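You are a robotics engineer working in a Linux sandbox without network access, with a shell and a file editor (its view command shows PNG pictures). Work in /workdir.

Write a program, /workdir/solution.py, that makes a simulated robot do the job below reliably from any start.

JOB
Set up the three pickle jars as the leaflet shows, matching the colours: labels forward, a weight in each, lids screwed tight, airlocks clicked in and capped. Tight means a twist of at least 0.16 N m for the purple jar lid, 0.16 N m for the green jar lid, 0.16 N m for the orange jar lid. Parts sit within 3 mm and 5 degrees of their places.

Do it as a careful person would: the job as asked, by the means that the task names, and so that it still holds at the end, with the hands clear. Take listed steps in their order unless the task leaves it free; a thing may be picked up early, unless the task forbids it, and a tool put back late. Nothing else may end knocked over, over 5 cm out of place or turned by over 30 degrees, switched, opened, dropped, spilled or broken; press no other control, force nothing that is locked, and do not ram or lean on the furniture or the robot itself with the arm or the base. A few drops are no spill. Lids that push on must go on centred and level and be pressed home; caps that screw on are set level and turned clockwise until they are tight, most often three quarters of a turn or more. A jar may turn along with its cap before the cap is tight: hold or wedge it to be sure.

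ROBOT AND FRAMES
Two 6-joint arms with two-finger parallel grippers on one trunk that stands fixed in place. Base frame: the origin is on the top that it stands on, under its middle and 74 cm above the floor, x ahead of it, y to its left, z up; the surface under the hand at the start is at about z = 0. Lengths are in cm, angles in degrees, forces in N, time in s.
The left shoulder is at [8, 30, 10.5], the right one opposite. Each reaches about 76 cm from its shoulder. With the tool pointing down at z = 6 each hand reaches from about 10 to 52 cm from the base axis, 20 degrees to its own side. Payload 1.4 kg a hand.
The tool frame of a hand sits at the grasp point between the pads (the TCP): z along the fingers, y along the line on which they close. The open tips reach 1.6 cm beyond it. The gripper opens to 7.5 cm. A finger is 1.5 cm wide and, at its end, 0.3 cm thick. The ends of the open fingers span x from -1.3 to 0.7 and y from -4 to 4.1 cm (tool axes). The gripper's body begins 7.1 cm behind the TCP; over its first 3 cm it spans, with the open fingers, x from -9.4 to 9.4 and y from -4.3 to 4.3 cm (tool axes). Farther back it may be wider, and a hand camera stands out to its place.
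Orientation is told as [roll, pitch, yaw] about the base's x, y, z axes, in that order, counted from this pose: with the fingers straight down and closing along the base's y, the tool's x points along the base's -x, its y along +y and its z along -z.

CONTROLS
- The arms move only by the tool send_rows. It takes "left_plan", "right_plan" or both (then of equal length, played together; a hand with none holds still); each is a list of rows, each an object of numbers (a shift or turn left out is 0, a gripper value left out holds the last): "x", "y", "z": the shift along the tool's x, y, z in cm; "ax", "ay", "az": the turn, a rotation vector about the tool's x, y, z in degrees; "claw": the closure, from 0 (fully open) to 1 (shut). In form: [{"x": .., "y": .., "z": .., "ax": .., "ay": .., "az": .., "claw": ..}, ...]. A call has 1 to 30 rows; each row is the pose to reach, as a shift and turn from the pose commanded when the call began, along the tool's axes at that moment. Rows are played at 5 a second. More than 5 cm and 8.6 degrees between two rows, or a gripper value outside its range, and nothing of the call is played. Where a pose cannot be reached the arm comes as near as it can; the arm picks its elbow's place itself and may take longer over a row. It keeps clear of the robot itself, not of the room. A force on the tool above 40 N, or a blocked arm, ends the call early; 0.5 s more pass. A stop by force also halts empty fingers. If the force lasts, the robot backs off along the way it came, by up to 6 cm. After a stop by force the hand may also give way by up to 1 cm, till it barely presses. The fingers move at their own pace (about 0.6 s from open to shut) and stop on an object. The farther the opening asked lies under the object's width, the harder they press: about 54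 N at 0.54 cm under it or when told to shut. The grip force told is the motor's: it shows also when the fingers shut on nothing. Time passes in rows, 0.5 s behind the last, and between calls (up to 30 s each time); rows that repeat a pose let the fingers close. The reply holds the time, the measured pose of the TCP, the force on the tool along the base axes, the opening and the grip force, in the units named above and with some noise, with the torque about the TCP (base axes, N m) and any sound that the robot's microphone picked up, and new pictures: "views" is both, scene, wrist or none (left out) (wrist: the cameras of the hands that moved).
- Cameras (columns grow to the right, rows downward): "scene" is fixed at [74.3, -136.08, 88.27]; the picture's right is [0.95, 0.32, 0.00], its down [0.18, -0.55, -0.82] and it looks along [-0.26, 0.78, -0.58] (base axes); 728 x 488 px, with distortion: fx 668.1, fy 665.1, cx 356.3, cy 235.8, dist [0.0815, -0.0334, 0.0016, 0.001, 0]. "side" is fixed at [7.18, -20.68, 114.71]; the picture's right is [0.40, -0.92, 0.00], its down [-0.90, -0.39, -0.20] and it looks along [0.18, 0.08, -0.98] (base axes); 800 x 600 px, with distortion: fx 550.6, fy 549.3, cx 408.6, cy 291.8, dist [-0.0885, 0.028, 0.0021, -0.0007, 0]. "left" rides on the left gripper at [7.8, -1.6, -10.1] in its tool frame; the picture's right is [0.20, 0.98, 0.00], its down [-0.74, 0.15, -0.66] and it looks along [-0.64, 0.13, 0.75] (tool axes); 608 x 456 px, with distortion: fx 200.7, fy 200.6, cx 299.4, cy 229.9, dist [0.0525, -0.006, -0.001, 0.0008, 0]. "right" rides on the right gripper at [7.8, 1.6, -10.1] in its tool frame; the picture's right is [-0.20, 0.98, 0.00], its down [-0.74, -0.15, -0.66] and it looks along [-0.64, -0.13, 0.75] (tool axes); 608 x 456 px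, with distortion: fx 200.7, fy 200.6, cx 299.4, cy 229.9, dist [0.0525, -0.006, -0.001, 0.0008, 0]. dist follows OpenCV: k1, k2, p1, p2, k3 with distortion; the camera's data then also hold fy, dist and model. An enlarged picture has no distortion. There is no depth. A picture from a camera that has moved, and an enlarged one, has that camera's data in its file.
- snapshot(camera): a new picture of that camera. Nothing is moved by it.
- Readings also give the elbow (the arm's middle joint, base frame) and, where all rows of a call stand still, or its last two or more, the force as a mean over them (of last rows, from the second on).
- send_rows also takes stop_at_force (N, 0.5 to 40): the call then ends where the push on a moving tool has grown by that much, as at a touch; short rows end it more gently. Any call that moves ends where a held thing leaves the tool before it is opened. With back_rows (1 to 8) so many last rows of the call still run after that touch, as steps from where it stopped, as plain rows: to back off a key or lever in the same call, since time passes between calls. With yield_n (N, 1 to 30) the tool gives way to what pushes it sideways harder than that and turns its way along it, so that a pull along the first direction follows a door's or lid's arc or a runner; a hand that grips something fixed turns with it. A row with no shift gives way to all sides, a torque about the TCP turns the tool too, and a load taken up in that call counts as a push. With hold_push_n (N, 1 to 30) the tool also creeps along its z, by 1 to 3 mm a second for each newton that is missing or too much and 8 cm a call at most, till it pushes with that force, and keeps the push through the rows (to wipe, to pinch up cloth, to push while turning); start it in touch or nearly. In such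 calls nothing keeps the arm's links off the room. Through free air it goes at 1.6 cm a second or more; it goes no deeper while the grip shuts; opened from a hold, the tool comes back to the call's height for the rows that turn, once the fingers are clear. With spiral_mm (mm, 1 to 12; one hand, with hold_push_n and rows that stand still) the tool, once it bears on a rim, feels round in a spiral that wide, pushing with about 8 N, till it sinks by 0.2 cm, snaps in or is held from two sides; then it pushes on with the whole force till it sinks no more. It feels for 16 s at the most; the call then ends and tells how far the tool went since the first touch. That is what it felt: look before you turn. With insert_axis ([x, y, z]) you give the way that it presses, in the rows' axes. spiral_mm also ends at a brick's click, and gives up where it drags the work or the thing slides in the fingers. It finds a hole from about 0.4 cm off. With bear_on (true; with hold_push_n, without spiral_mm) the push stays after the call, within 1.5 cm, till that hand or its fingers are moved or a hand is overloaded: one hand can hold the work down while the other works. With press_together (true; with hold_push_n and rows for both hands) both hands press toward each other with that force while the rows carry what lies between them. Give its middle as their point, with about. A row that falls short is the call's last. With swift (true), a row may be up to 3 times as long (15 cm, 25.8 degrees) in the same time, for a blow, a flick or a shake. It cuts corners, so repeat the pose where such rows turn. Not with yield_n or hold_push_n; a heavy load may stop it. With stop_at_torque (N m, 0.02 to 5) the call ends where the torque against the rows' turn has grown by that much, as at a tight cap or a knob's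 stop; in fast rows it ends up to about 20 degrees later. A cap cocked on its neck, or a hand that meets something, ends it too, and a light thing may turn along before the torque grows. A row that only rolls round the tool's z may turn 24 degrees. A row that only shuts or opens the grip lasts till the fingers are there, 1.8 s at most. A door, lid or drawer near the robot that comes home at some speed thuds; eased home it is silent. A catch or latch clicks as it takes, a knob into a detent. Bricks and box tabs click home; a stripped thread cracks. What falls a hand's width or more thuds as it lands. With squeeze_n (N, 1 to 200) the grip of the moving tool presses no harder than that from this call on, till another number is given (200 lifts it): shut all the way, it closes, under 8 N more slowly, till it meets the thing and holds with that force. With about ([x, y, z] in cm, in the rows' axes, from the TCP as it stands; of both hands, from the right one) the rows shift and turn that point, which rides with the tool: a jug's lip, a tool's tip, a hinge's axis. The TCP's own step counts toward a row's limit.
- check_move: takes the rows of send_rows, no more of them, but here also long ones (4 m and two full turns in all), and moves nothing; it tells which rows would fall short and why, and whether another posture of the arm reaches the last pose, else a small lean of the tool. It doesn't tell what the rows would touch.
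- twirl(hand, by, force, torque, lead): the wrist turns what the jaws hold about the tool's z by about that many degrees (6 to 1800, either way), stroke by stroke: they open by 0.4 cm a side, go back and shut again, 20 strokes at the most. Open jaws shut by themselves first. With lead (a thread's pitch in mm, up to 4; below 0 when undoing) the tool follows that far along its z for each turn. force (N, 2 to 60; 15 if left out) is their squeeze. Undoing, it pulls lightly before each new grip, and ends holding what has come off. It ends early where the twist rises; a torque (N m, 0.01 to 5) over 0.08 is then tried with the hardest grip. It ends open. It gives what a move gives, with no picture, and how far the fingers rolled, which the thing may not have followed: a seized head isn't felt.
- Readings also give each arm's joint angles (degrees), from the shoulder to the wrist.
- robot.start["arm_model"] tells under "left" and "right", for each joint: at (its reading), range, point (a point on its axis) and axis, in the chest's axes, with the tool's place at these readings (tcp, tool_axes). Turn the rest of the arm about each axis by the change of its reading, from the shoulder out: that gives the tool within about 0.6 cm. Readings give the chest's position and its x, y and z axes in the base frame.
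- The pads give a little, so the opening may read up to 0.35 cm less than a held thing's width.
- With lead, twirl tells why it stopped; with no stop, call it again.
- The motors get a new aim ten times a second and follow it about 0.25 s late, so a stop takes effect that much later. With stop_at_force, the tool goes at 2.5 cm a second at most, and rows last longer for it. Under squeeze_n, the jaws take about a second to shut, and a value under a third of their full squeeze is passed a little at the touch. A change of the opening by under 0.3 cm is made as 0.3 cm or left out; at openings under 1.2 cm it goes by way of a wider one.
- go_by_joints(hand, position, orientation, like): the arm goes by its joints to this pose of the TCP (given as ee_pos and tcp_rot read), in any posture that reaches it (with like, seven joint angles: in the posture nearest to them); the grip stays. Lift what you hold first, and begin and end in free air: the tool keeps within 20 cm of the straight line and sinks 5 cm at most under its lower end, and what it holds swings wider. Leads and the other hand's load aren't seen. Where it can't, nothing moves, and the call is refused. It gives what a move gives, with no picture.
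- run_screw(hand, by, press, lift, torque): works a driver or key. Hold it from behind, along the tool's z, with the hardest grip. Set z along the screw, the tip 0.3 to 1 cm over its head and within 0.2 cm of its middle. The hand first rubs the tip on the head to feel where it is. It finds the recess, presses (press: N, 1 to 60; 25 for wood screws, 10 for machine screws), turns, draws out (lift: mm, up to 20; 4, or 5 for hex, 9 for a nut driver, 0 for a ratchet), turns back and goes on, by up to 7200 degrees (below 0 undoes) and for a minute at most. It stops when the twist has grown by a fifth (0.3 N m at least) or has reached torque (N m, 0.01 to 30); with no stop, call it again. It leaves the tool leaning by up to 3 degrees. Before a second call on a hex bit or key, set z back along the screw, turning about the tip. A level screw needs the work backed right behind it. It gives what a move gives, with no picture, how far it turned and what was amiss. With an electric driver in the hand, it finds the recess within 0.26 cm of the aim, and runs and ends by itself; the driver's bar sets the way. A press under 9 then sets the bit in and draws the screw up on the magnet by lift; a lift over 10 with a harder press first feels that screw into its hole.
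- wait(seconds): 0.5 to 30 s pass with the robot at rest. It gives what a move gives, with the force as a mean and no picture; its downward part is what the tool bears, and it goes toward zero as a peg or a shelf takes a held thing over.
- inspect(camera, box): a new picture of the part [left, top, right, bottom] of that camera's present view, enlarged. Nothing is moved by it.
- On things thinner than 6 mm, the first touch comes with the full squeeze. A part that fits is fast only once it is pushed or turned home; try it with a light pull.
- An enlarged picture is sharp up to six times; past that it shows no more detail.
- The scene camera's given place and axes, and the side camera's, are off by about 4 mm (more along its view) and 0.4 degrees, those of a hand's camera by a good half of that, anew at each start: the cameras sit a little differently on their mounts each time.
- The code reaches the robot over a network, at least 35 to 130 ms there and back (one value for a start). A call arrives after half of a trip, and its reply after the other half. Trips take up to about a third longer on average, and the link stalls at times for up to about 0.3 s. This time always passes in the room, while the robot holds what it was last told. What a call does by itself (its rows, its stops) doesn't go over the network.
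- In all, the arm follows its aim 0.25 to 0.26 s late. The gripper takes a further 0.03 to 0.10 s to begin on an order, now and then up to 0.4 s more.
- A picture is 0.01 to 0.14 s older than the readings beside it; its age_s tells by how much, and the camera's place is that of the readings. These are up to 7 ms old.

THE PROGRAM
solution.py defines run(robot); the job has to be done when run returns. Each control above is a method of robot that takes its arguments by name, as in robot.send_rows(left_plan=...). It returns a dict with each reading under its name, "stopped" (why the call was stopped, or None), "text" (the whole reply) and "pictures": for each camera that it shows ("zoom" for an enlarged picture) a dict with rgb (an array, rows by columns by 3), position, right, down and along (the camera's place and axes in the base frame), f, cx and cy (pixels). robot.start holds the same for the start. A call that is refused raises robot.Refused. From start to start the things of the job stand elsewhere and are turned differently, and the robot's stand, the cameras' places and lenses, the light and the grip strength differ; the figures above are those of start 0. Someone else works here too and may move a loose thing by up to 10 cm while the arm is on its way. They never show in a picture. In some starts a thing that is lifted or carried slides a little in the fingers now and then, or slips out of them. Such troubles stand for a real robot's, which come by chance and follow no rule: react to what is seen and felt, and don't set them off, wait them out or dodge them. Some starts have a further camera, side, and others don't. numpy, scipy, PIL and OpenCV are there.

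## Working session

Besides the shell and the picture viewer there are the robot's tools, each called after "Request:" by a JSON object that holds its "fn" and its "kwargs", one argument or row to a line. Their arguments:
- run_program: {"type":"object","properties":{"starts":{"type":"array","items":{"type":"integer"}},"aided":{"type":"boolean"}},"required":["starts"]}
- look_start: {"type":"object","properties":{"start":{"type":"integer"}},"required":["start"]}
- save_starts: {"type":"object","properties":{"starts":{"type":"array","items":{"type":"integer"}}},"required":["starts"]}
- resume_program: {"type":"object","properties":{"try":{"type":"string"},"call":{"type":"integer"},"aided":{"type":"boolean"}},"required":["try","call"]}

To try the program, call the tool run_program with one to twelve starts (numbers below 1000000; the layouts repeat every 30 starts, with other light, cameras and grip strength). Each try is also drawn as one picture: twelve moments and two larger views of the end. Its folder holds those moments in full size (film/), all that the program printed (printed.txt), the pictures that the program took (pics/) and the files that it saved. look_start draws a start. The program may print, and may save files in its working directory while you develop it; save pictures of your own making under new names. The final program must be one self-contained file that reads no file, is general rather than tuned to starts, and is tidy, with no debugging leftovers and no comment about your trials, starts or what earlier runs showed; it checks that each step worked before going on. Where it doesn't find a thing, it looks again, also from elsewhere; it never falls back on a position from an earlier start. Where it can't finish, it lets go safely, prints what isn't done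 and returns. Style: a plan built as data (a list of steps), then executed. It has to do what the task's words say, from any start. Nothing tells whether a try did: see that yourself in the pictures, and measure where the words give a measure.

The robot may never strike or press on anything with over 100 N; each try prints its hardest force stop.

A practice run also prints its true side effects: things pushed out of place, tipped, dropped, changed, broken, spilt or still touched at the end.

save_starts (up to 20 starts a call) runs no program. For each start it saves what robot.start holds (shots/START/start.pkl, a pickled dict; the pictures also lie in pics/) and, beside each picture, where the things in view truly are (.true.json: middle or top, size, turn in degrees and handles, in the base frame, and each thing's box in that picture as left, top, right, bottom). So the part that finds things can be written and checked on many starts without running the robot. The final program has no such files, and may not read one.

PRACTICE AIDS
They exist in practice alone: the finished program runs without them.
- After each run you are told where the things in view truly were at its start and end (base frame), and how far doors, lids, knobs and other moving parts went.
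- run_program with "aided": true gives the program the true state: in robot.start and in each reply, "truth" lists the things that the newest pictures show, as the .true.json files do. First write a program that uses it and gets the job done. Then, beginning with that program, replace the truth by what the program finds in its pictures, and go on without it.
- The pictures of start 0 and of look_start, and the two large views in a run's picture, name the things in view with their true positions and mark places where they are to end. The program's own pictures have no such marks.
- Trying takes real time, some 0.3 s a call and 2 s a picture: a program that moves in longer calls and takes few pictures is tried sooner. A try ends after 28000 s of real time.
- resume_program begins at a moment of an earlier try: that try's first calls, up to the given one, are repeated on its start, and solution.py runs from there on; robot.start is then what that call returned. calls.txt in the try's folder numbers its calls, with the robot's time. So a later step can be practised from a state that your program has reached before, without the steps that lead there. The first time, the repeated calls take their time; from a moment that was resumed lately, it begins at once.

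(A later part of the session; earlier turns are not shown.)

```bash
cd /workdir && cat src/e_finding.py src/f_arm.py src/g_planning.py
```

```text
# ---------------------------------------------------------------- finding things in pictures

def stances(kind, tilts=None):
    """The poses in which a thing may rest on the table with its middle over the origin."""
    shape = SHAPES[kind]
    poses = []
    for tilt in tilts or (90 if kind == 'airlock' else 0,):
        yaws = np.arange(0, shape.period if tilt % 180 == 0 else 360, 15.0 if kind in PARTS else 5.0)
        pose = spin(Y, -tilt) @ frame(-shape.middle * Z)
        lowest = min(apply(pose, points)[:, 2].min() for points, _ in shape.pieces)
        poses.append(frame(-lowest * Z, np.outer(yaws, Z)) @ pose)
    return np.concatenate(poses)


@functools.cache
def probes(kind):
    """Points inside the part of a thing that has its colour, and points round that part."""
    shape = SHAPES[kind]
    pieces = [points for points, look in shape.pieces if look == shape.pieces[0][1]]
    inner = np.vstack([points - 0.35 * np.clip(points - points.mean(0), -1, 1) for points in pieces])
    whole = np.vstack(pieces)
    x, y, _ = np.abs(whole).max(0) + 1.0
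    if kind == 'leaflet':
        inner = apply(BOARD @ frame([0, 0, 15.2], 90 * X), border(19.5, 13.7))
        outer = apply(BOARD @ frame([0, 0, 15.2], 90 * X), border(23, 17.2))
    elif kind in ('rack', 'stand'):
        outer = border(x, y) + 0.8 * Z
    else:
        outer = rings(*((x * (1.2 if kind == 'jar' else 1), z) for z in np.quantile(whole[:, 2], (0.2, 0.6))))[::3]
    return np.random.default_rng(0).permutation(inner)[:56], outer


def border(half_x, half_y):
    """Points round a level rectangle."""
    along = np.linspace(-1, 1, 10)
    return np.vstack([grid(along, (-1, 1), (0,)), grid((-1, 1), along, (0,))]) * [half_x, half_y, 0]


def likeness(view, thing):
    """A picture of how much the pixels look like the thing; nothing where they are screened."""
    if thing.kind in ('weight', 'cap', 'leaflet'):
        image = 1.5 * np.log(view.image.min(-1) + 20)
    else:
        image = tint(view.image, thing.colour or 'wood')
    for screen in view.screens:
        hull = view.hull(screen)
        if len(hull) > 2:
            cv2.fillConvexPoly(image, np.clip(view.pixel(hull), -9999, 9999).round().astype(np.int32), np.nan)
    return np.pad(image, 1, constant_values=np.nan)


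def contrasts(view, image, kind, poses, step=1):
    """For each pose, by how much more a likeness picture holds inside the thing than round it."""
    def values(points):
        points = apply(poses, points[::step])
        pixels = np.where(view.depth(points)[..., None] > 1, view.pixel(points), -1)
        x, y = np.moveaxis(np.clip(pixels.round() + 1, 0, view.size + 1).astype(int), -1, 0)
        return np.sort(image[y, x], -1)

    def share(values, part):
        return np.take_along_axis(values, (part * np.isfinite(values).sum(-1, keepdims=True)).astype(int), -1)[..., 0]

    inner, outer = map(values, probes(kind))
    inside = np.mean([share(inner, part) for part in (0.05, 0.15, 0.3, 0.5, 0.7)], 0)
    outside = np.mean([share(outer, part) for part in (0.3, 0.45, 0.6, 0.75, 0.85)], 0)
    in_sight = np.isfinite(inner).mean(-1) * np.isfinite(outer).mean(-1)
    return np.nan_to_num((inside - outside) * ramp(in_sight, 0.1, 1) ** 0.4)


def likely_poses(view, thing, poses, count, apart):
    """Those of the poses that suit the picture best and lie apart."""
    image = likeness(view, thing)
    poses = poses[view.shows(view.pixel(place(poses)), -view.size.max()) & (view.depth(place(poses)) > 1)]
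    if len(poses) > 20000:
        poses = poses[np.argsort(-contrasts(view, image, thing.kind, poses, 7))[:10000]]
    scores = contrasts(view, image, thing.kind, poses)
    ends = apply(poses, np.array([[0, 0, 0], [0, 0, 2 * thing.shape.middle], [thing.shape.period / 40, 0, 0]]))
    chosen = []
    while len(chosen) < count and scores.max(initial=0) > 0.08:
        best = scores.argmax()
        chosen.append((poses[best], scores[best]))
        scores[norm(ends - ends[best]).max(1) < apart] = 0
    return chosen


def spread(poses, spots):
    return moved(poses, spots[:, None]).reshape(-1, 4, 4)


def fit_resting(view, thing, pose, doubt):
    """Fit a thing that rests within about doubt of a pose."""
    middle = place(pose @ frame(thing.shape.middle * Z))
    tilt = {'airlock': 2.5, 'jar': 0.3}.get(thing.kind, 0.05)
    turn = 0.01 if thing.kind in ('weight', 'lid', 'cap') else (6 if thing.kind in PARTS else 2.5) * doubt
    far = view.depth(middle) > 40
    leeway = freedom(pose, middle, np.eye(3), [doubt, doubt, 0.05 if far else 0.3], [tilt, tilt, turn])
    return fit(view, thing, pose, leeway, search_reaches(2 * doubt * view.focal[0] / view.depth(middle)))


def locate(view, thing, poses, count, apart):
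    """The best fit of a thing that begins at one of the likeliest of these poses, or None."""
    fits = [fit_resting(view, thing, pose, apart / 2) for pose, _ in likely_poses(view, thing, poses, count, apart)]
    return max(fits, key=lambda found: found.quality * found.in_sight ** 0.3, default=None)


def face_colours(view, pose, xs, y, zs):
    """The colours on a patch of a thing's front face, and how clearly (0 to 1) the view shows them."""
    points = apply(pose, grid(xs, (y,), zs))
    pixels = view.pixel(points)
    seen = view.shows(pixels) & ~view.hides(points) & (view.depth(points) > 1)
    square_on = unit(points.mean(0) - place(view.pose)) @ pose[:3, 1]
    return view.sample(pixels[:, None])[seen], ramp(square_on, 0.2, 0.55) * ramp(seen.mean(), 0.3, 0.9)


def jar_labels(view, jar, pose):
    """For each face of a jar, from the front round to the left: above 0 if it looks labelled, below if not."""
    faces = [face_colours(view, pose @ spin(Z, angle), np.linspace(-1.5, 1.5, 9), -2.8, np.linspace(3.7, 5.3, 5))
             for angle in (0, 90, 180, 270)]
    return np.array([clarity and clarity * (1 - 2 * ramp(tint(colours, jar.colour).mean(), 0.1, 0.5))
                     for colours, clarity in faces])


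def rack_labels(view, pose):
    """For the rack's front and back and each pocket along it, how much the label there has each colour."""
    labels = np.zeros((2, 3, 3))
    for side, pocket in itertools.product(range(2), range(3)):
        colours, clarity = face_colours(view, pose @ spin(Z, 180 * side), POCKETS[pocket] + np.linspace(-3, 3, 25), -4.5,
                                        np.linspace(0.6, 1.9, 6))
        labels[side, pocket] = [clarity and clarity * tint(colours, colour).mean() for colour in COLOURS]
    return labels


# ---------------------------------------------------------------- driving an arm

ROW_KEYS = ('x', 'y', 'z', 'ax', 'ay', 'az')


def read_pose(reply, hand):
    pose = frame(reply[f'{hand}_ee_pos'])
    pose[:3, :3] = Rotation.from_euler('xyz', reply[f'{hand}_tcp_rot'], degrees=True).as_matrix()
    return pose @ FINGERS_DOWN


def white_balance(rgb):
    """Channel gains that make the picture's pale parts neutral."""
    pixels = rgb[::3, ::3].reshape(-1, 3) + 1.0
    pixels = pixels[(pixels.max(1) > 60) & (pixels.max(1) < 235)]
    gains = np.ones(3)
    for spread in (0.3, 0.15, 0.08):
        even = pixels * gains
        pale = even[np.ptp(even, axis=1) < spread * even.max(1)]
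        if len(pale) > 100:
            gains /= np.median(pale / pale.mean(1, keepdims=True), 0)
    return gains


def zoom_box(view, points, margin=8):
    """The part of a picture, with the picture's proportions, that holds these points."""
    pixels = np.clip(view.pixel(points), 0, view.size)
    share = np.clip(((np.ptp(pixels, axis=0) + 2 * margin) / view.size).max(), 0.17, 1)
    corner = np.clip((pixels.min(0) + pixels.max(0) - share * view.size) / 2, 0, (1 - share) * view.size)
    return [int(value) for value in (*corner, *(corner + share * view.size))]


class FixedCamera:
    def __init__(self, robot, name):
        self.robot, self.name = robot, name
        self.picture = robot.start['pictures'][name]
        self.balance = white_balance(self.picture['rgb'])
        self.pose = camera_pose(self.picture)

    def look(self, points=None):
        """A view; if points are given, enlarged to their part of the picture."""
        if points is None:
            picture = self.robot.snapshot(camera=self.name)['pictures'][self.name]
        else:
            box = zoom_box(View(self.picture, self.pose, self.balance), points)
            picture = self.robot.inspect(camera=self.name, box=box)['pictures']['zoom']
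        return View(picture, self.pose, self.balance)


class Arm:
    """One arm. Its methods take and give true tool poses; its reading is what the motors tell."""

    def __init__(self, robot, hand, calibration):
        self.robot, self.hand, self.calibration = robot, hand, calibration
        self.take(robot.start)
        self.picture = robot.start['pictures'][hand]
        self.balance = white_balance(self.picture['rgb'])
        calibration.mounts[hand] = np.linalg.inv(self.reading) @ camera_pose(self.picture)
        self.held = None
        self.hold = None  # the held thing's pose in the tool frame
        self.calibrated = False

    def take(self, reply):
        self.reading = read_pose(reply, self.hand)
        self.opening = reply[f'{self.hand}_grip_width']
        self.force = np.array(reply[f'{self.hand}_contact_force'])

    @property
    def tool(self):
        return self.calibration.tool(self.hand, self.reading)

    @property
    def joints(self):
        return backward(self.hand, self.reading)

    @property
    def load(self):
        """The pose of the held thing."""
        return self.tool @ self.hold

    def pushing(self, force):
        """Options that keep a push straight down through a call."""
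        return {'hold_push_n': force, 'insert_axis': (-self.reading[2, :3]).tolist()}

    def send(self, rows, **options):
        self.reply = self.robot.send_rows(**{f'{self.hand}_plan': rows}, **options)
        self.take(self.reply)
        return self.reply['stopped']

    def follow(self, tools, **options):
        """Go through these poses. Returns why the arm stopped short, or None."""
        aims = forward(self.hand, self.calibration.joints(self.hand, tools))
        while len(aims):
            aims = np.concatenate([line(*pair, 4, 8) for pair in zip([self.reading, *aims], aims)])
            rows = [dict(zip(ROW_KEYS, map(float, row))) for row in between(self.reading, aims[:30])]
            if self.send(rows, **options):
                return self.reply['stopped']
            aims = aims[30:]
        return None

    def move(self, tool, step=1.0, **options):
        return self.follow(line(self.tool, tool, step), **options)

    def settle(self, tool, tolerance=0.05):
        """Go to a pose close by, and correct until the readings agree with it."""
        for attempt in range(6):
            way = between(self.tool, tool)
            if norm(way[:3]) < tolerance and norm(way[3:]) < 1:
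                return
            if attempt > 1 and norm(way[:3]) > 0.7:
                raise Trouble(f'the {self.hand} hand is held back')
            share = max(0.5, 1 - 0.12 / max(norm(way[:3]), 0.01))
            if self.move(self.tool @ frame(share * way[:3], way[3:]), 0.7):
                raise Trouble(f'the {self.hand} hand was stopped: {self.reply["stopped"]}')

    def press(self, force, rows=6, **options):
        return self.send([{}] * rows, **self.pushing(force), **options)

    def withdraw(self, way):
        """Move off by a shift, also after a push that has left the arm strained."""
        goal = moved(self.tool, way)
        stopped = self.move(goal)
        if not stopped and norm(place(self.tool) - place(goal)) > 0.4:
            stopped = self.move(goal)
        return stopped

    def set_opening(self, width):
        if abs(self.opening - width) > 0.15:
            self.send([{'claw': float(np.clip(1 - width / FULLY_OPEN, 0, 1))}] * 2)

    def shut(self, squeeze):
        self.send([{'claw': 1.0}] * 5, squeeze_n=squeeze)

    def look(self, points=None):
        """A view from the hand's camera; if points are given, enlarged to their part of the picture."""
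        if points is None:
            picture = self.robot.snapshot(camera=self.hand)['pictures'][self.hand]
        else:
            whole = View(self.picture, self.calibration.camera(self.hand, self.reading), self.balance)
            picture = self.robot.inspect(camera=self.hand, box=zoom_box(whole, points))['pictures']['zoom']
        self.reading = camera_pose(picture) @ np.linalg.inv(self.calibration.mounts[self.hand])
        return View(picture, self.calibration.camera(self.hand, self.reading), self.balance)

    def screens(self):
        """Convex point sets that make up the arm."""
        upper, fore, wrist, _ = links(self.hand, backward(self.hand, self.tool))
        hand = (*finger_points(self.opening), grid((-9.8, 0.5), (-4.4, 4.4), (-7.2, -9.3)), rings((3, -9), (3, -19)) - 4.4 * X)
        return [apply(self.tool, points) for points in hand] + [
            apply(wrist, grid((-9, 3), (-3, 3), (-2, 10))), apply(fore, rings((3.5, -3), (3.5, FOREARM + 3))),
            apply(upper, rings((4, -3), (4, UPPER_ARM + 3))), BASES[self.hand] + rings((5, -10.5), (5, 3))]


# ---------------------------------------------------------------- planning

AZIMUTHS = np.arange(0, 360, 10.0)
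REGRASP_COST = 3.0
RISE = {'jar': 7.0, 'weight': 4.5, 'lid': 4.0, 'airlock': 4.5, 'cap': 4.0, 'stand': 4.0}
OPENING = {'jar': 7.5, 'weight': 3.6, 'lid': 7.5, 'airlock': 4.5, 'cap': 5.4, 'stand': 6.2}
# Where a finger hooks a thing to drag it: how far behind its middle, how high, and how far the tip goes beyond.
HOOKS = {'weight': (0.7, 2.45, 1.0), 'lid': (0.97, 2.4, 1.0), 'airlock': (0.5, 2.9, 1.8), 'cap': (1.88, 1.6, 1.0)}


def grasps(thing):
    """The tool poses that can hold a thing, in the thing's frame, and how little each is liked."""
    if thing.kind == 'airlock':
        tilts = np.r_[40:321:7]
        azimuths, liking = np.full(len(tilts), 180), 0.02 * np.abs(np.abs(wrapped(tilts)) - 70)
    else:
        lowest, best = {'jar': (-10, 20), 'weight': (5, 22)}.get(thing.kind, (-20, 15))
        sides = {'jar': (0, 90, 180, 270), 'stand': (0, 180)}.get(thing.kind, (0,))
        azimuths, tilts = grid(sides, np.r_[lowest:46:5, 48, 51]).T
        liking = 0.03 * np.abs(tilts - best)
    return frame(thing.shape.grip_z * Z) @ facing(azimuths, tilts) @ frame(-Z), liking


def likenesses(thing, pose):
    """The pose and those that look the same."""
    if thing.kind in ('jar', 'stand'):
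        return pose[None]
    if not 45 < lean(pose) < 135:
        return pose @ spin(Z, AZIMUTHS)
    return pose @ spin(Z, bearing(pose[2, :2]) + np.arange(-24, 25, 6))


def resting(thing, spots, yaws):
    """The poses, by spot and yaw, of a thing that lies on the table with its middle over the spots."""
    poses = frame(np.pad(spots, ((0, 0), (0, 1)))[:, None], np.outer(yaws, Z))
    if thing.kind == 'airlock':
        return poses @ frame(thing.shape.grip_width / 2 * Z, -90 * Y) @ frame(-thing.shape.middle * Z)
    return poses


def as_balls(points):
    return np.concatenate([points, np.zeros(points.shape[:-1] + (1,))], -1)


def room_round(thing, poses, solids):
    return clearance(as_balls(apply(poses, thing.points(np.eye(4)))), solids)


def hardship(arm, tools, opening, solids, least=0.35, easy=2.0):
    """How awkward each tool pose is: 0 with room all round, infinite out of reach or nearer than least to anything."""
    stack = tools.reshape(-1, 4, 4)
    if not len(stack):
        return np.zeros(0)
    joints = arm.calibration.joints(arm.hand, stack)
    room = np.minimum(joints - JOINT_LOW, JOINT_HIGH - joints).min(-1)
    cost = np.where(room > 1.5, ramp(room, 12, 0) + np.abs(joints[:, 4:]) @ [0.005, 0.003], np.inf)
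    cost[(np.abs(joints[:, 4]) > 75) | (joints[:, 1] < -35)] = np.inf
    able = np.flatnonzero(np.isfinite(cost))
    for some in np.array_split(able, 1 + len(able) // 400) if len(able) else ():
        gap = least_gap(arm, stack[some], joints[some], opening, solids, None, easy)
        cost[some] += np.where(gap < least, np.inf, 4 * ramp(gap, easy, 0) ** 2)
    return cost.reshape(tools.shape[:-2])


def least_gap(arm, tools, joints, opening, solids, load, enough):
    """The gap that arm, hand and load leave. The fingertips may come closer to the table than the rest."""
    own = hand_balls(arm.hand, opening)
    hand = carried(tools, own if load is None else np.vstack([own, as_balls(load)]))
    balls = np.concatenate([hand, arm_balls(arm.hand, joints)], 1)
    over_table = balls[..., 2] - balls[..., 3]
    over_table[:, np.flatnonzero(own[:, 2] > 0)] *= 3
    from_upper_arm = apply(np.linalg.inv(links(arm.hand, joints)[0]), hand[..., :3])
    from_upper_arm[..., 2] -= np.clip(from_upper_arm[..., 2], 0, UPPER_ARM)
    return np.min([clearance(balls, solids, enough), over_table.min(1),
                   (norm(from_upper_arm) - hand[..., 3] - 4.5).min(1)], 0)


def grasp_costs(arm, thing, poses, solids):
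    """How awkward it is to come down on a thing at each of these poses with each grasp."""
    holds, liking = grasps(thing)
    tools = poses[:, None] @ holds
    cost = np.zeros(tools.shape[:2]) + liking + (0 if arm.calibrated else 1.5)
    for share in (0, 1, 0.5):
        able = np.isfinite(cost)
        raised = moved(tools[able], share * RISE[thing.kind] * Z)
        cost[able] += hardship(arm, raised, OPENING[thing.kind], solids) * (1 if share == 0 else 0.3)
    return cost


def placing_costs(arm, thing, poses, solids):
    """The same for bringing the thing there, which takes room for the thing itself."""
    room = room_round(thing, poses, solids)
    return grasp_costs(arm, thing, poses, solids) + np.where(room < 0.3, np.inf, 3 * ramp(room, 3.5, 0))[:, None]


def taking_cost(thing, solids):
    return min(grasp_costs(arm, thing, likenesses(thing, thing.pose), solids[arm]).min() for arm in solids)


def onward_costs(thing, rests, parking, ending):
    """For each resting pose, the cost of going on from it or from one that looks the same."""
    onward = np.min([(parking[arm] + ending[arm].min(0)).min(1) for arm in parking], 0).reshape(rests.shape[:2])
    if thing.kind in ('weight', 'lid', 'cap'):
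        onward[:] = onward.min(1, keepdims=True)
    return onward.ravel()


@dataclass
class Move:
    """Taking a thing up at one pose and bringing it to another."""
    arm: Arm
    start: np.ndarray
    grasp: np.ndarray
    end: np.ndarray
    cost: float  # of this move and of those that have to follow
    final: bool

    @property
    def tools(self):
        return np.array([self.start, self.end]) @ self.grasp


def cheapest_move(thing, goals, extras, rests, solids):
    """The first move of the easiest way to one of the goals, by way of up to two resting poses; or None.

    Each goal has an extra cost, and each arm its own solids.
    """
    holds, _ = grasps(thing)
    starts = likenesses(thing, thing.pose)
    taking = {arm: grasp_costs(arm, thing, starts, solids[arm]) for arm in solids}
    if not any(np.isfinite(costs).any() for costs in taking.values()):
        return None

    def best(ends, costs, final):
        totals = {arm: taking[arm].min(0) + costs[arm].min(0) for arm in solids}
        arm = min(solids, key=lambda arm: totals[arm].min())
        hold = totals[arm].argmin()
        return Move(arm, starts[taking[arm][:, hold].argmin()], holds[hold], ends[costs[arm][:, hold].argmin()],
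                    totals[arm][hold], final)

    ending = {arm: placing_costs(arm, thing, goals, solids[arm]) + np.reshape(extras, (-1, 1)) for arm in solids}
    move = best(goals, ending, True)
    least = sum(min(costs.min() for costs in both.values()) for both in (taking, ending))
    if move.cost > least + REGRASP_COST and len(rests):
        parking = {arm: placing_costs(arm, thing, rests.reshape(-1, 4, 4), solids[arm]) for arm in solids}
        for _ in range(2):
            onward = onward_costs(thing, rests, parking, ending) + REGRASP_COST
            ending = {arm: parking[arm] + onward[:, None] for arm in solids}
            move = min(move, best(rests.reshape(-1, 4, 4), ending, False), key=lambda move: move.cost)
    return move if np.isfinite(move.cost) else None


@dataclass
class Drag:
    """Pulling a thing along the table with the back of a shut finger."""
    arm: Arm
    hook: np.ndarray  # the tool's pose, counted from the spot under the thing's middle
    pull: np.ndarray  # the finger's way in one stroke
    gain: np.ndarray  # the thing's way in one stroke
    tools: np.ndarray
    cost: float


def hooks(thing, heading):
    """Tool poses that hook a thing's far edge, from the spot under its middle; the finger's and the thing's way."""
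    behind, height, beyond = HOOKS[thing.kind]
    out = spin(Z, heading)[:3, 0]
    contact, pull, gain = behind * out, -4 * out, -3.3 * out
    if thing.kind == 'airlock':
        axis = unit(thing.pose[:3, 2] * [1, 1, 0])
        if abs(axis @ out) > 0.85:
            contact, beyond = axis * (3.35 if axis @ out > 0 else -1.05), 1.0
        else:
            contact, pull, gain = contact + axis, -3 * out, -1.7 * unit(out - axis * (axis @ out))
    tilts, rolls = grid((50, 56, 62, 66, 70, 73), (-90, 90)).T
    offsets = np.outer(np.sign(rolls), Y) * (0.3 + 0.115 * beyond) + (beyond - 1.6) * Z
    return frame(contact + height * Z) @ facing(heading, tilts, rolls) @ frame(offsets), pull, gain


def cheapest_drag(thing, solids):
    """The first stroke of the easiest drag to a place where the thing can be taken up; or None."""
    if thing.kind not in HOOKS or np.isfinite(taking_cost(thing, solids)):
        return None
    drags, spot = [], thing.middle * [1, 1, 0]
    for arm, turn in itertools.product(solids, range(-60, 61, 10)):
        choices, pull, gain = hooks(thing, bearing(spot - BASES[arm.hand]) + turn)
        tools = moved(choices[:, None], spot + np.array([0.4 * Z, 3.5 * Z, pull + 0.4 * Z]))
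        costs = hardship(arm, tools, 0, solids[arm], least=0.2) @ [1, 0.3, 0.3] + 0.03 * (180 - lean(choices))
        for strokes in range(1, 9) if np.isfinite(costs.min()) else ():
            pose = moved(thing.pose, strokes * gain)
            if room_round(thing, pose, solids[arm]) < 0.3:
                break
            taking = grasp_costs(arm, thing, likenesses(thing, pose), solids[arm]).min()
            if np.isfinite(taking):
                k = costs.argmin()
                drags.append(Drag(arm, choices[k], pull, gain, tools[k], costs[k] + taking + strokes))
                break
    return min(drags, key=lambda drag: drag.cost, default=None)


def within_limits(arm, tools):
    joints = np.clip(backward(arm.hand, tools), JOINT_LOW + 5, JOINT_HIGH - 5)
    return forward(arm.hand, joints)


def sweep(arm, start, end, parts):
    """Poses between two, swinging round the arm's base and about the vertical, so that a load stays upright."""
    ends = moved(np.array([start, end]), -BASES[arm.hand])
    headings = bearing(place(ends))
    ends = spin(-Z, headings) @ ends
    twists = wrapped(bearing(ends[:, :3, 1]) - 90)
    first, last = spin(-Z, twists) @ frame(-place(ends)) @ ends
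    share = np.c_[1 - parts, parts]
    tools = frame(share @ place(ends), np.outer(share @ twists, Z)) @ first @ frame(turn=np.outer(parts, between(first, last)[3:]))
    return moved(spin(Z, share @ headings) @ tools, BASES[arm.hand])


def leg(arm, start, end):
    """Poses from one to another: in a sweep if there is a load and the joints allow, else straight by the joints."""
    first, last = backward(arm.hand, start), backward(arm.hand, end)
    count = math.ceil(max(np.abs(last - first).max() / 5, norm(place(end) - place(start)) / 2, 1))
    for _ in range(2):
        parts = np.linspace(0, 1, count + 1)
        tools = forward(arm.hand, np.linspace(first, last, count + 1))
        if arm.held:
            swept = sweep(arm, start, end, parts)
            joints = backward(arm.hand, swept[1:-1])
            if ((joints > JOINT_LOW) & (joints < JOINT_HIGH)).all() and (np.abs(np.diff(joints, axis=0)) < 20).all():
                tools = swept
        steps = between(tools[:-1], tools[1:])
        count = math.ceil(count * max(norm(steps[:, :3]).max() / 2.8, norm(steps[:, 3:]).max() / 7, 1))
    return tools[1:]


def route(arm, goal, solids, random):
    """The best of several ways from where the tool is to a goal, or None."""
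    start = arm.tool
    load = arm.held.points(arm.hold) if arm.held else None

    def gaps(tools):
        return least_gap(arm, tools, backward(arm.hand, tools), arm.opening, solids, load, 3.0)

    def rate(stops):
        stops = [start, *stops, goal]
        tools = np.concatenate([leg(arm, *pair) for pair in zip(stops, stops[1:])])
        gap = gaps(tools)
        from_ends = norm(place(tools)[:, None] - place(ends))
        if (gap < np.minimum(1.5, (end_gaps + 0.25 * from_ends).min(1) - 0.15)).any():
            return np.inf, tools
        if arm.held and arm.held.kind == 'jar' and lean(tools @ arm.hold).max() > 12 + lean(start @ arm.hold):
            return np.inf, tools
        risk = 0.1 * place(tools)[:, 2].max() if arm.held else 0
        if arm.held and arm.held.kind != 'airlock':
            risk += 0.05 * lean(tools @ arm.hold).max()
        return 0.03 * len(tools) + risk + 0.5 * (ramp(gap, 3, 0) ** 2).sum(), tools

    def above(tool, z, inward=0.0):
        outward = unit((place(tool) - BASES[arm.hand]) * [1, 1, 0])
        return within_limits(arm, moved(tool, max(0, z - place(tool)[2]) * Z - inward * outward))

    ends = np.array([start, goal])
    end_gaps, top = gaps(ends), place(ends)[:, 2].max()
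    ways = [rate([])] + [rate([above(start, top + more), above(goal, top + more)]) for more in (0.5, 3, 6, 10, 15, 22)]
    for _ in range(60):
        if min(cost for cost, _ in ways) < np.inf:
            return min(ways, key=lambda way: way[0])[1]
        z, inward = top + random.uniform(2, 25), random.uniform(-8, 20, 2)
        ways = [rate([above(start, place(start)[2] + random.uniform(0, 8)), above(start, z, inward[0]),
                      above(goal, z, inward[1]), above(goal, place(goal)[2] + random.uniform(0, 8))])]
    return None
```

```bash
cd /workdir && cat src/h_bench.py src/i_finder.py
```

```text
# ---------------------------------------------------------------- the work top: what is where, and getting about

PARKING = 20
# The quality of a fit from which a thing counts as seen.
SURE = {'jar': 0.45, 'weight': 0.55, 'lid': 0.5, 'airlock': 0.42, 'cap': 0.55, 'rack': 0.55, 'stand': 0.65, 'leaflet': 0.7}


def parked(hand, outward):
    """The tool's pose with the arm drawn in and turned so far away from the other."""
    return forward(hand, np.array([outward if hand == 'left' else -outward, -20, 100, 75, 0, 0.0]))


def fence_round(points, margin):
    """Walls at a margin round points of the table."""
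    corners = cv2.convexHull(np.float32(points[:, :2]))
    corners = np.pad(cv2.approxPolyDP(corners, 3, True)[:, 0], ((0, 0), (0, 1)))
    return [block(200, 20, 0, 100).at(frame(corner, bearing(onward - corner) * Z) @ frame(-(20 + margin) * Y))
            for corner, onward in zip(corners, np.roll(corners, -1, 0))]


class Bench:
    def __init__(self, robot):
        self.robot = robot
        self.calibration = Calibration({})
        self.arms = {hand: Arm(robot, hand, self.calibration) for hand in BASES}
        self.things = []
        self.walls = []
        self.unseen = []  # solids that stand in for things not found yet
        self.random = np.random.default_rng(0)

    def find(self, kind, colour=None):
        return [thing for thing in self.things if thing.kind == kind and colour in (None, thing.colour)]

    def besides(self, *things):
        return [other for other in self.things if other not in things]

    def other(self, arm):
        return next(other for other in self.arms.values() if other is not arm)

    def fence_in(self):
        """The room's walls are not measured: the arms stay over the part of the table that is in use."""
        known = [thing.middle for thing in self.things]
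        for hand, base in BASES.items():
            known += [place(tool) + rings((5, 0)) for tool in (read_pose(self.robot.start, hand), parked(hand, PARKING))]
            known.append(base + rings((9, 0)))
        self.walls = fence_round(np.vstack(known), 13)

    def solids(self, arm, things=None):
        """All that an arm has to keep clear of: as it is now, or among the given things with the other arm parked."""
        other = self.other(arm)
        tool = other.tool if things is None else parked(other.hand, PARKING)
        balls = np.vstack([arm_balls(other.hand, backward(other.hand, tool)), carried(tool, np.array([(-1, 0, -8, 11.0)]))])
        return (ROBOT_SOLIDS + self.walls + self.unseen + [drum(radius, -radius, radius).at(frame(middle)) for *middle, radius in balls]
                + solids_of(self.besides(arm.held) if things is None else things))

    def travel(self, arm, goal):
        way = route(arm, goal, self.solids(arm), self.random)
        if way is None:
            raise Trouble(f'the {arm.hand} arm has no clear way')
        stopped = arm.follow(way)
        if not stopped and norm(place(arm.tool) - place(goal)) > 0.3:
            stopped = arm.move(goal)
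        if stopped or norm(place(arm.tool) - place(goal)) > 1.5:
            raise Trouble(f'the {arm.hand} arm did not get there: {stopped}')

    def park(self, arm, outward=PARKING):
        if norm(place(arm.tool) - place(parked(arm.hand, outward))) > 3:
            self.travel(arm, parked(arm.hand, outward))

    def engage(self, arm):
        """Get an arm ready for work: the other one out of the way, and its own errors known."""
        self.park(self.other(arm))
        if not arm.calibrated:
            self.calibrate(arm)

    def viewpoint(self, arm, point, distance, azimuth, tilt):
        """A tool pose with a clear view of a point, about so far ahead of the fingers and pointing about so."""
        heading = bearing(point - BASES[arm.hand])
        azimuths, tilts, distances = grid(heading + np.arange(-120, 121, 15), np.arange(-10, 71, 10),
                                          distance * np.array([1, 0.7, 1.4, 2])).T
        tools = frame(point) @ facing(azimuths, tilts) @ frame(-distances[:, None] * Z)
        solids = self.solids(arm)
        least = 1.5 if arm.calibrated else 3.5
        cost = hardship(arm, tools, arm.opening, solids, least=least, easy=least + 1.5)
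        cost += np.abs(wrapped(azimuths - azimuth)) / 25 + np.abs(tilts - tilt) / 15 + 2 * np.abs(np.log(distances / distance))
        able = np.flatnonzero(np.isfinite(cost))
        if not len(able):
            raise Trouble(f'the {arm.hand} arm cannot get a view of it')
        eyes = place(tools[able] @ self.calibration.mounts[arm.hand])
        rays = point + np.linspace(0.05, 1, 20)[:, None] * (eyes[:, None] - point)
        others = [solid for solid in solids if solid.distance(point) > 1.0]
        cost[able] += 5 * ramp(clearance(np.pad(rays, ((0, 0), (0, 0), (0, 1))), others), 2, 0)
        return tools[cost.argmin()]

    def view(self, eye, thing, points=None):
        """A view of a thing from an arm or a fixed camera, with all that may hide the thing as its screens."""
        view = eye.look(points)
        view.screens = [rings((4.5, 0), (4.5, 6))] + [screen for arm in self.arms.values() for screen in arm.screens()]
        for arm in self.arms.values():
            if arm.held:
                arm.held.pose = arm.load
        for other in self.besides(thing):
            if other.kind not in ('rack', 'stand') or thing.kind == 'stand':
                points = other.points()
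                view.screens.append(np.maximum(points, [-np.inf, -np.inf, RACK_TOP]) if other.pocket else points)
        return view

    def sight_rack(self, arm):
        """The rack's pose as the arm has to aim at it from here, or None; each sighting improves the calibration."""
        rack, = self.find('rack')
        view = self.view(arm, rack)
        local = self.calibration.learn(arm.hand, arm.reading, view, rack)
        rack.pose = self.calibration.rack()
        if local is not None:
            view.pose = self.calibration.camera(arm.hand, arm.reading)
            rack.labels = rack.labels + rack_labels(view, local)
        return local

    def calibrate(self, arm):
        """Look at the rack with the wrist in many postures."""
        rack, = self.find('rack')
        sightings = 0
        for along, distance, azimuth, tilt in ((0, 20, 0, 35), (0, 16, -60, 25), (-6, 12, -90, 45), (6, 12, -20, 55),
                                               (-5, 12, 0, 10), (6, 12, 50, 45), (0, 16, 90, 25), (0, 14, 20, 20)):
            point = place(rack.pose @ frame([along, 0, 2]))
            self.travel(arm, self.viewpoint(arm, point, distance, bearing(point - BASES[arm.hand]) + azimuth, tilt))
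            sightings += self.sight_rack(arm) is not None
        if sightings < 4:
            raise Trouble(f'the {arm.hand} hand camera does not make out the rack')
        arm.calibrated = True

    def measure(self, eye, thing, doubt=1.0):
        """Measure a thing that lies within about doubt of where it was. Returns its pose as it is seen, or None."""
        middle = thing.middle
        view = self.view(eye, thing, middle + (thing.points() - middle) + doubt * np.sign(thing.points() - middle))
        found = fit_resting(view, thing, thing.pose, doubt)
        if found.quality < SURE[thing.kind] + 0.1 and doubt > 0.5:
            turns = np.arange(-45, 46, 15) if thing.shape.period > 1 or lean(thing.pose) > 30 else np.zeros(1)
            shifts = grid(*2 * [doubt * np.linspace(-2.5, 2.5, 15)], (0,))
            wider = locate(view, thing, spread(turned(thing.pose, np.outer(turns, Z), middle), shifts), 4, 1.0)
            found = max(found, wider or found, key=lambda found: found.quality)
        if found.quality < SURE[thing.kind] - 0.05 or found.in_sight < 0.25:
            return None
        if thing.kind == 'jar':
            thing.labels = thing.labels + jar_labels(view, thing, found.pose)
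        thing.pose = found.pose
        thing.pose = moved(found.pose, (middle - thing.middle) * Z)
        return found.pose

    def measure_held(self, arm):
        """Measure how the held thing sits in the fingers. True if it is seen there."""
        thing = arm.held
        thing.pose = arm.load
        view = arm.look(thing.middle + (thing.points() - thing.middle) * 1.3)
        view.screens, tool = arm.screens()[:4], arm.tool
        leeway = freedom(thing.pose, place(tool @ frame(Z)), tool[:3, :3], [0.3, 0.15, 0.3], [0.4, 2.0, 0.4])
        found = fit(view, thing, thing.pose, leeway, (32, 20, 10, 6, 4))
        if found.quality < 0.45:
            return False
        thing.pose, arm.hold = found.pose, np.linalg.inv(tool) @ found.pose
        return True


# ---------------------------------------------------------------- finding the things

def table_spots(step):
    """Spots of the table's plane about as far out as the arms reach."""
    spots = grid(np.arange(-8, 95, step), np.arange(-115, 115, step), (0,))
    return spots[np.min([norm(spots - base) for base in BASES.values()], 0) < 88]


WANTED = [(kind, colour) for kind in ('jar', 'lid', 'airlock') for colour in COLOURS] + 3 * [('weight', None), ('cap', None)]


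class Finder(Bench):
    def __init__(self, robot):
        super().__init__(robot)
        self.cameras = [FixedCamera(robot, name) for name in ('side', 'scene') if name in robot.start['pictures']]
        self.pockets = {}  # each colour's x along the rack

    def missing(self):
        return list((collections.Counter(WANTED) - collections.Counter((thing.kind, thing.colour) for thing in self.things)))

    def places(self, kind):
        """The poses among which a thing is sought."""
        if kind == 'rack':
            spots = table_spots(2)
            return spread(stances(kind), spots[(spots[:, 0] > 10) & (norm(spots) < 80)])
        spots = table_spots({'leaflet': 3, 'stand': 1.5}.get(kind, 0.8))
        spots = spots[norm(spots - place(self.calibration.rack())) < 70]
        if kind == 'leaflet':
            poses = spread(stances(kind), spots)
            from_rack = place(poses) - place(self.calibration.rack())
            return poses[(norm(from_rack) > 20) & ((unit(from_rack) * poses[:, :3, 1]).sum(1) > 0.75)]
        return spread(stances(kind)[::2 if kind in PARTS else 1], spots)

    def seek_large(self, kind, eyes):
        """Find the rack, the leaflet or the stand, unless it is known."""
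        if self.find(kind):
            return
        thing = Thing(kind, None, np.eye(4))
        fits = [locate(self.view(eye, thing), thing, self.places(kind), 8, 5 if kind == 'leaflet' else 3) for eye in eyes]
        fits = [found for found in fits if found and found.quality > SURE[kind] and found.in_sight > 0.45]
        if fits:
            thing.pose = max(fits, key=lambda found: found.quality * found.in_sight ** 0.3).pose
            self.things.append(thing)
            if kind == 'rack':
                self.calibration.state[-3:] = *place(thing.pose)[:2], bearing(thing.pose[:3, 0])

    def identify(self, eye, colour, pose):
        """Enlarge a place where a part of this colour (None: white) seems to be. Returns the part, or None."""
        kinds = [kind for kind, wanted in dict.fromkeys(WANTED) if wanted == colour]
        view = self.view(eye, Thing(kinds[0], colour, pose), pose[:3, 3] + grid((-4.5, 4.5), (-4.5, 4.5), (0, 9 if colour else 2)))
        spots = place(pose) * [1, 1, 0] + grid(*2 * [np.arange(-4, 4.1, 0.4)], (0,))
        choices = []
        for kind in kinds:
            thing = Thing(kind, colour, pose)
            found = locate(view, thing, spread(stances(kind), spots), 5 if kind == 'airlock' else 2, 1.0)
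            if kind == 'airlock' and not (found and found.quality > SURE[kind] + 0.1):
                upright = locate(view, thing, spread(stances(kind, (0, 25, 50, 180)), spots[::2] + POCKET_FLOOR * Z), 4, 1.0)
                found = max(filter(None, (found, upright)), key=lambda found: found.quality, default=None)
            if found and found.in_sight > 0.45:
                thing.pose = found.pose
                knob = 0.5 * (found.by_piece[1] - 0.4) if kind == 'weight' else 0
                choices.append((found.quality - SURE[kind] + knob, thing))
        merit, thing = max(choices, key=lambda choice: choice[0], default=(0, None))
        if merit <= 0 or clearance(as_balls(thing.middle), solids_of(self.besides(*self.find('rack')))) < 0.5:
            return None
        if thing.kind == 'jar':
            thing.labels = jar_labels(view, thing, thing.pose)
        return thing

    def seek_parts(self, eye):
        """Find those of the missing parts that this eye sees."""
        tried = []
        for kind, colour in self.missing():
            if (kind, colour) not in self.missing():
                continue
            sought = Thing(kind, colour, np.eye(4))
            for pose, _ in likely_poses(self.view(eye, sought), sought, self.places(kind), 3 if colour else 10, 5):
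                spot = pose @ frame(sought.shape.middle * Z)
                if (kind, colour) in self.missing() and not any(old == colour and norm(at - place(spot)) < 2.5 for old, at in tried):
                    tried.append((colour, place(spot)))
                    thing = self.identify(eye, colour, frame(place(spot) * [1, 1, 0]))
                    if thing and (thing.kind, colour) in self.missing():
                        self.things.append(thing)

    def align(self, camera):
        """Correct a fixed camera's pose, so that it sees the rack where the arm does."""
        rack, = self.find('rack')
        view = self.view(camera, rack, rack.points() + 3 * np.sign(rack.points() - rack.middle))
        leeway = freedom(rack.pose, place(camera.pose), camera.pose[:3, :3], [0.6, 0.6, 0.7], [0.4] * 3)
        found = fit(view, rack, rack.pose, leeway, search_reaches(3 * view.focal[0] / view.depth(rack.middle)))
        if found.quality > 0.45 and found.in_sight > 0.3:
            rack.labels = rack.labels + rack_labels(view, found.pose)
            camera.pose = rack.pose @ np.linalg.inv(found.pose) @ camera.pose

    def poses_to_search_from(self):
        """Move the arms to one pose after another, and give the eyes that have a new view each time."""
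        yield self.cameras
        for hand, outward in itertools.product(('right', 'left'), (60, -20, PARKING)):
            with contextlib.suppress(Trouble):
                self.park(self.arms[hand], outward)
                yield self.cameras + [self.arms[hand]] * self.arms[hand].calibrated
        for arm in (self.arms['right'], self.arms['left']):
            for distance, heading in itertools.product((45, 22, 65), range(-60, 91, 30)):
                spot = BASES[arm.hand] * [1, 1, 0] + distance * spin(Z, heading if arm.hand == 'right' else -heading)[:3, 0]
                if clearance(as_balls(spot + Z), self.walls + solids_of(self.find('leaflet'))) > 3:
                    with contextlib.suppress(Trouble):
                        self.engage(arm)
                        self.travel(arm, self.viewpoint(arm, spot, 22, bearing(spot - BASES[arm.hand]), 10))
                        yield [arm]

    def search(self):
        """Look from ever new places until no part is missing."""
        for eyes in self.poses_to_search_from():
            self.seek_large('stand', eyes)
            for eye in eyes:
                self.seek_parts(eye)
            height = max((7.6 if kind == 'airlock' else 9.6 if kind == 'jar' else 2.5 for kind, _ in self.missing()), default=0)
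            self.unseen = [block(200, 200, 0, height)] if height else []
            if not self.missing():
                return
        self.unseen = []
        raise Trouble('not found: ' + ', '.join(str(Thing(*wanted, None)) for wanted in self.missing()))

    def read_rack(self):
        """Turn the rack's frame so that its labels are in front, and tell the pockets by their colours."""
        rack, = self.find('rack')
        arm = self.arms['right']
        for side in (0, 180, None):
            readings = sorted(((rack.labels[face, range(3), order].sum(), face, order)
                               for face in range(2) for order in itertools.permutations(range(3))), reverse=True)
            if readings[0][0] > readings[1][0] + 0.25:
                break
            if side is None:
                raise Trouble("the rack's labels cannot be made out")
            with contextlib.suppress(Trouble):
                self.travel(arm, self.viewpoint(arm, place(rack.pose @ spin(Z, side) @ frame([0, -4.5, 1])), 14,
                                                bearing(rack.pose[:3, 1]) + side, 30))
                self.sight_rack(arm)
        _, face, order = readings[0]
        self.calibration.state[-1] += 180 * face
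        rack.pose, rack.labels = self.calibration.rack(), np.roll(rack.labels, face, 0)
        self.pockets = {COLOURS[colour]: x for colour, x in zip(order, POCKETS)}

    def survey(self):
        """Find everything, and learn the errors of the right arm and the fixed cameras."""
        self.unseen = [block(200, 200, 0, 9.6)]
        for outward in (None, PARKING, 50, -20):
            for arm in self.arms.values() if outward else ():
                with contextlib.suppress(Trouble):
                    self.park(arm, outward)
            self.seek_large('rack', self.cameras)
            if self.find('rack'):
                self.seek_large('leaflet', self.cameras)
                if not self.find('leaflet'):
                    self.seek_large('leaflet', self.arms.values())
            if self.find('leaflet'):
                break
        else:
            raise Trouble('the rack and the leaflet are not both in sight')
        self.fence_in()
        self.engage(self.arms['right'])
        self.read_rack()
        self.park(self.arms['right'])
        for camera in self.cameras:
            self.align(camera)
        self.search()
        self.fence_in()

    def look_for(self, thing):
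        pass

    def review(self):
        pass
```

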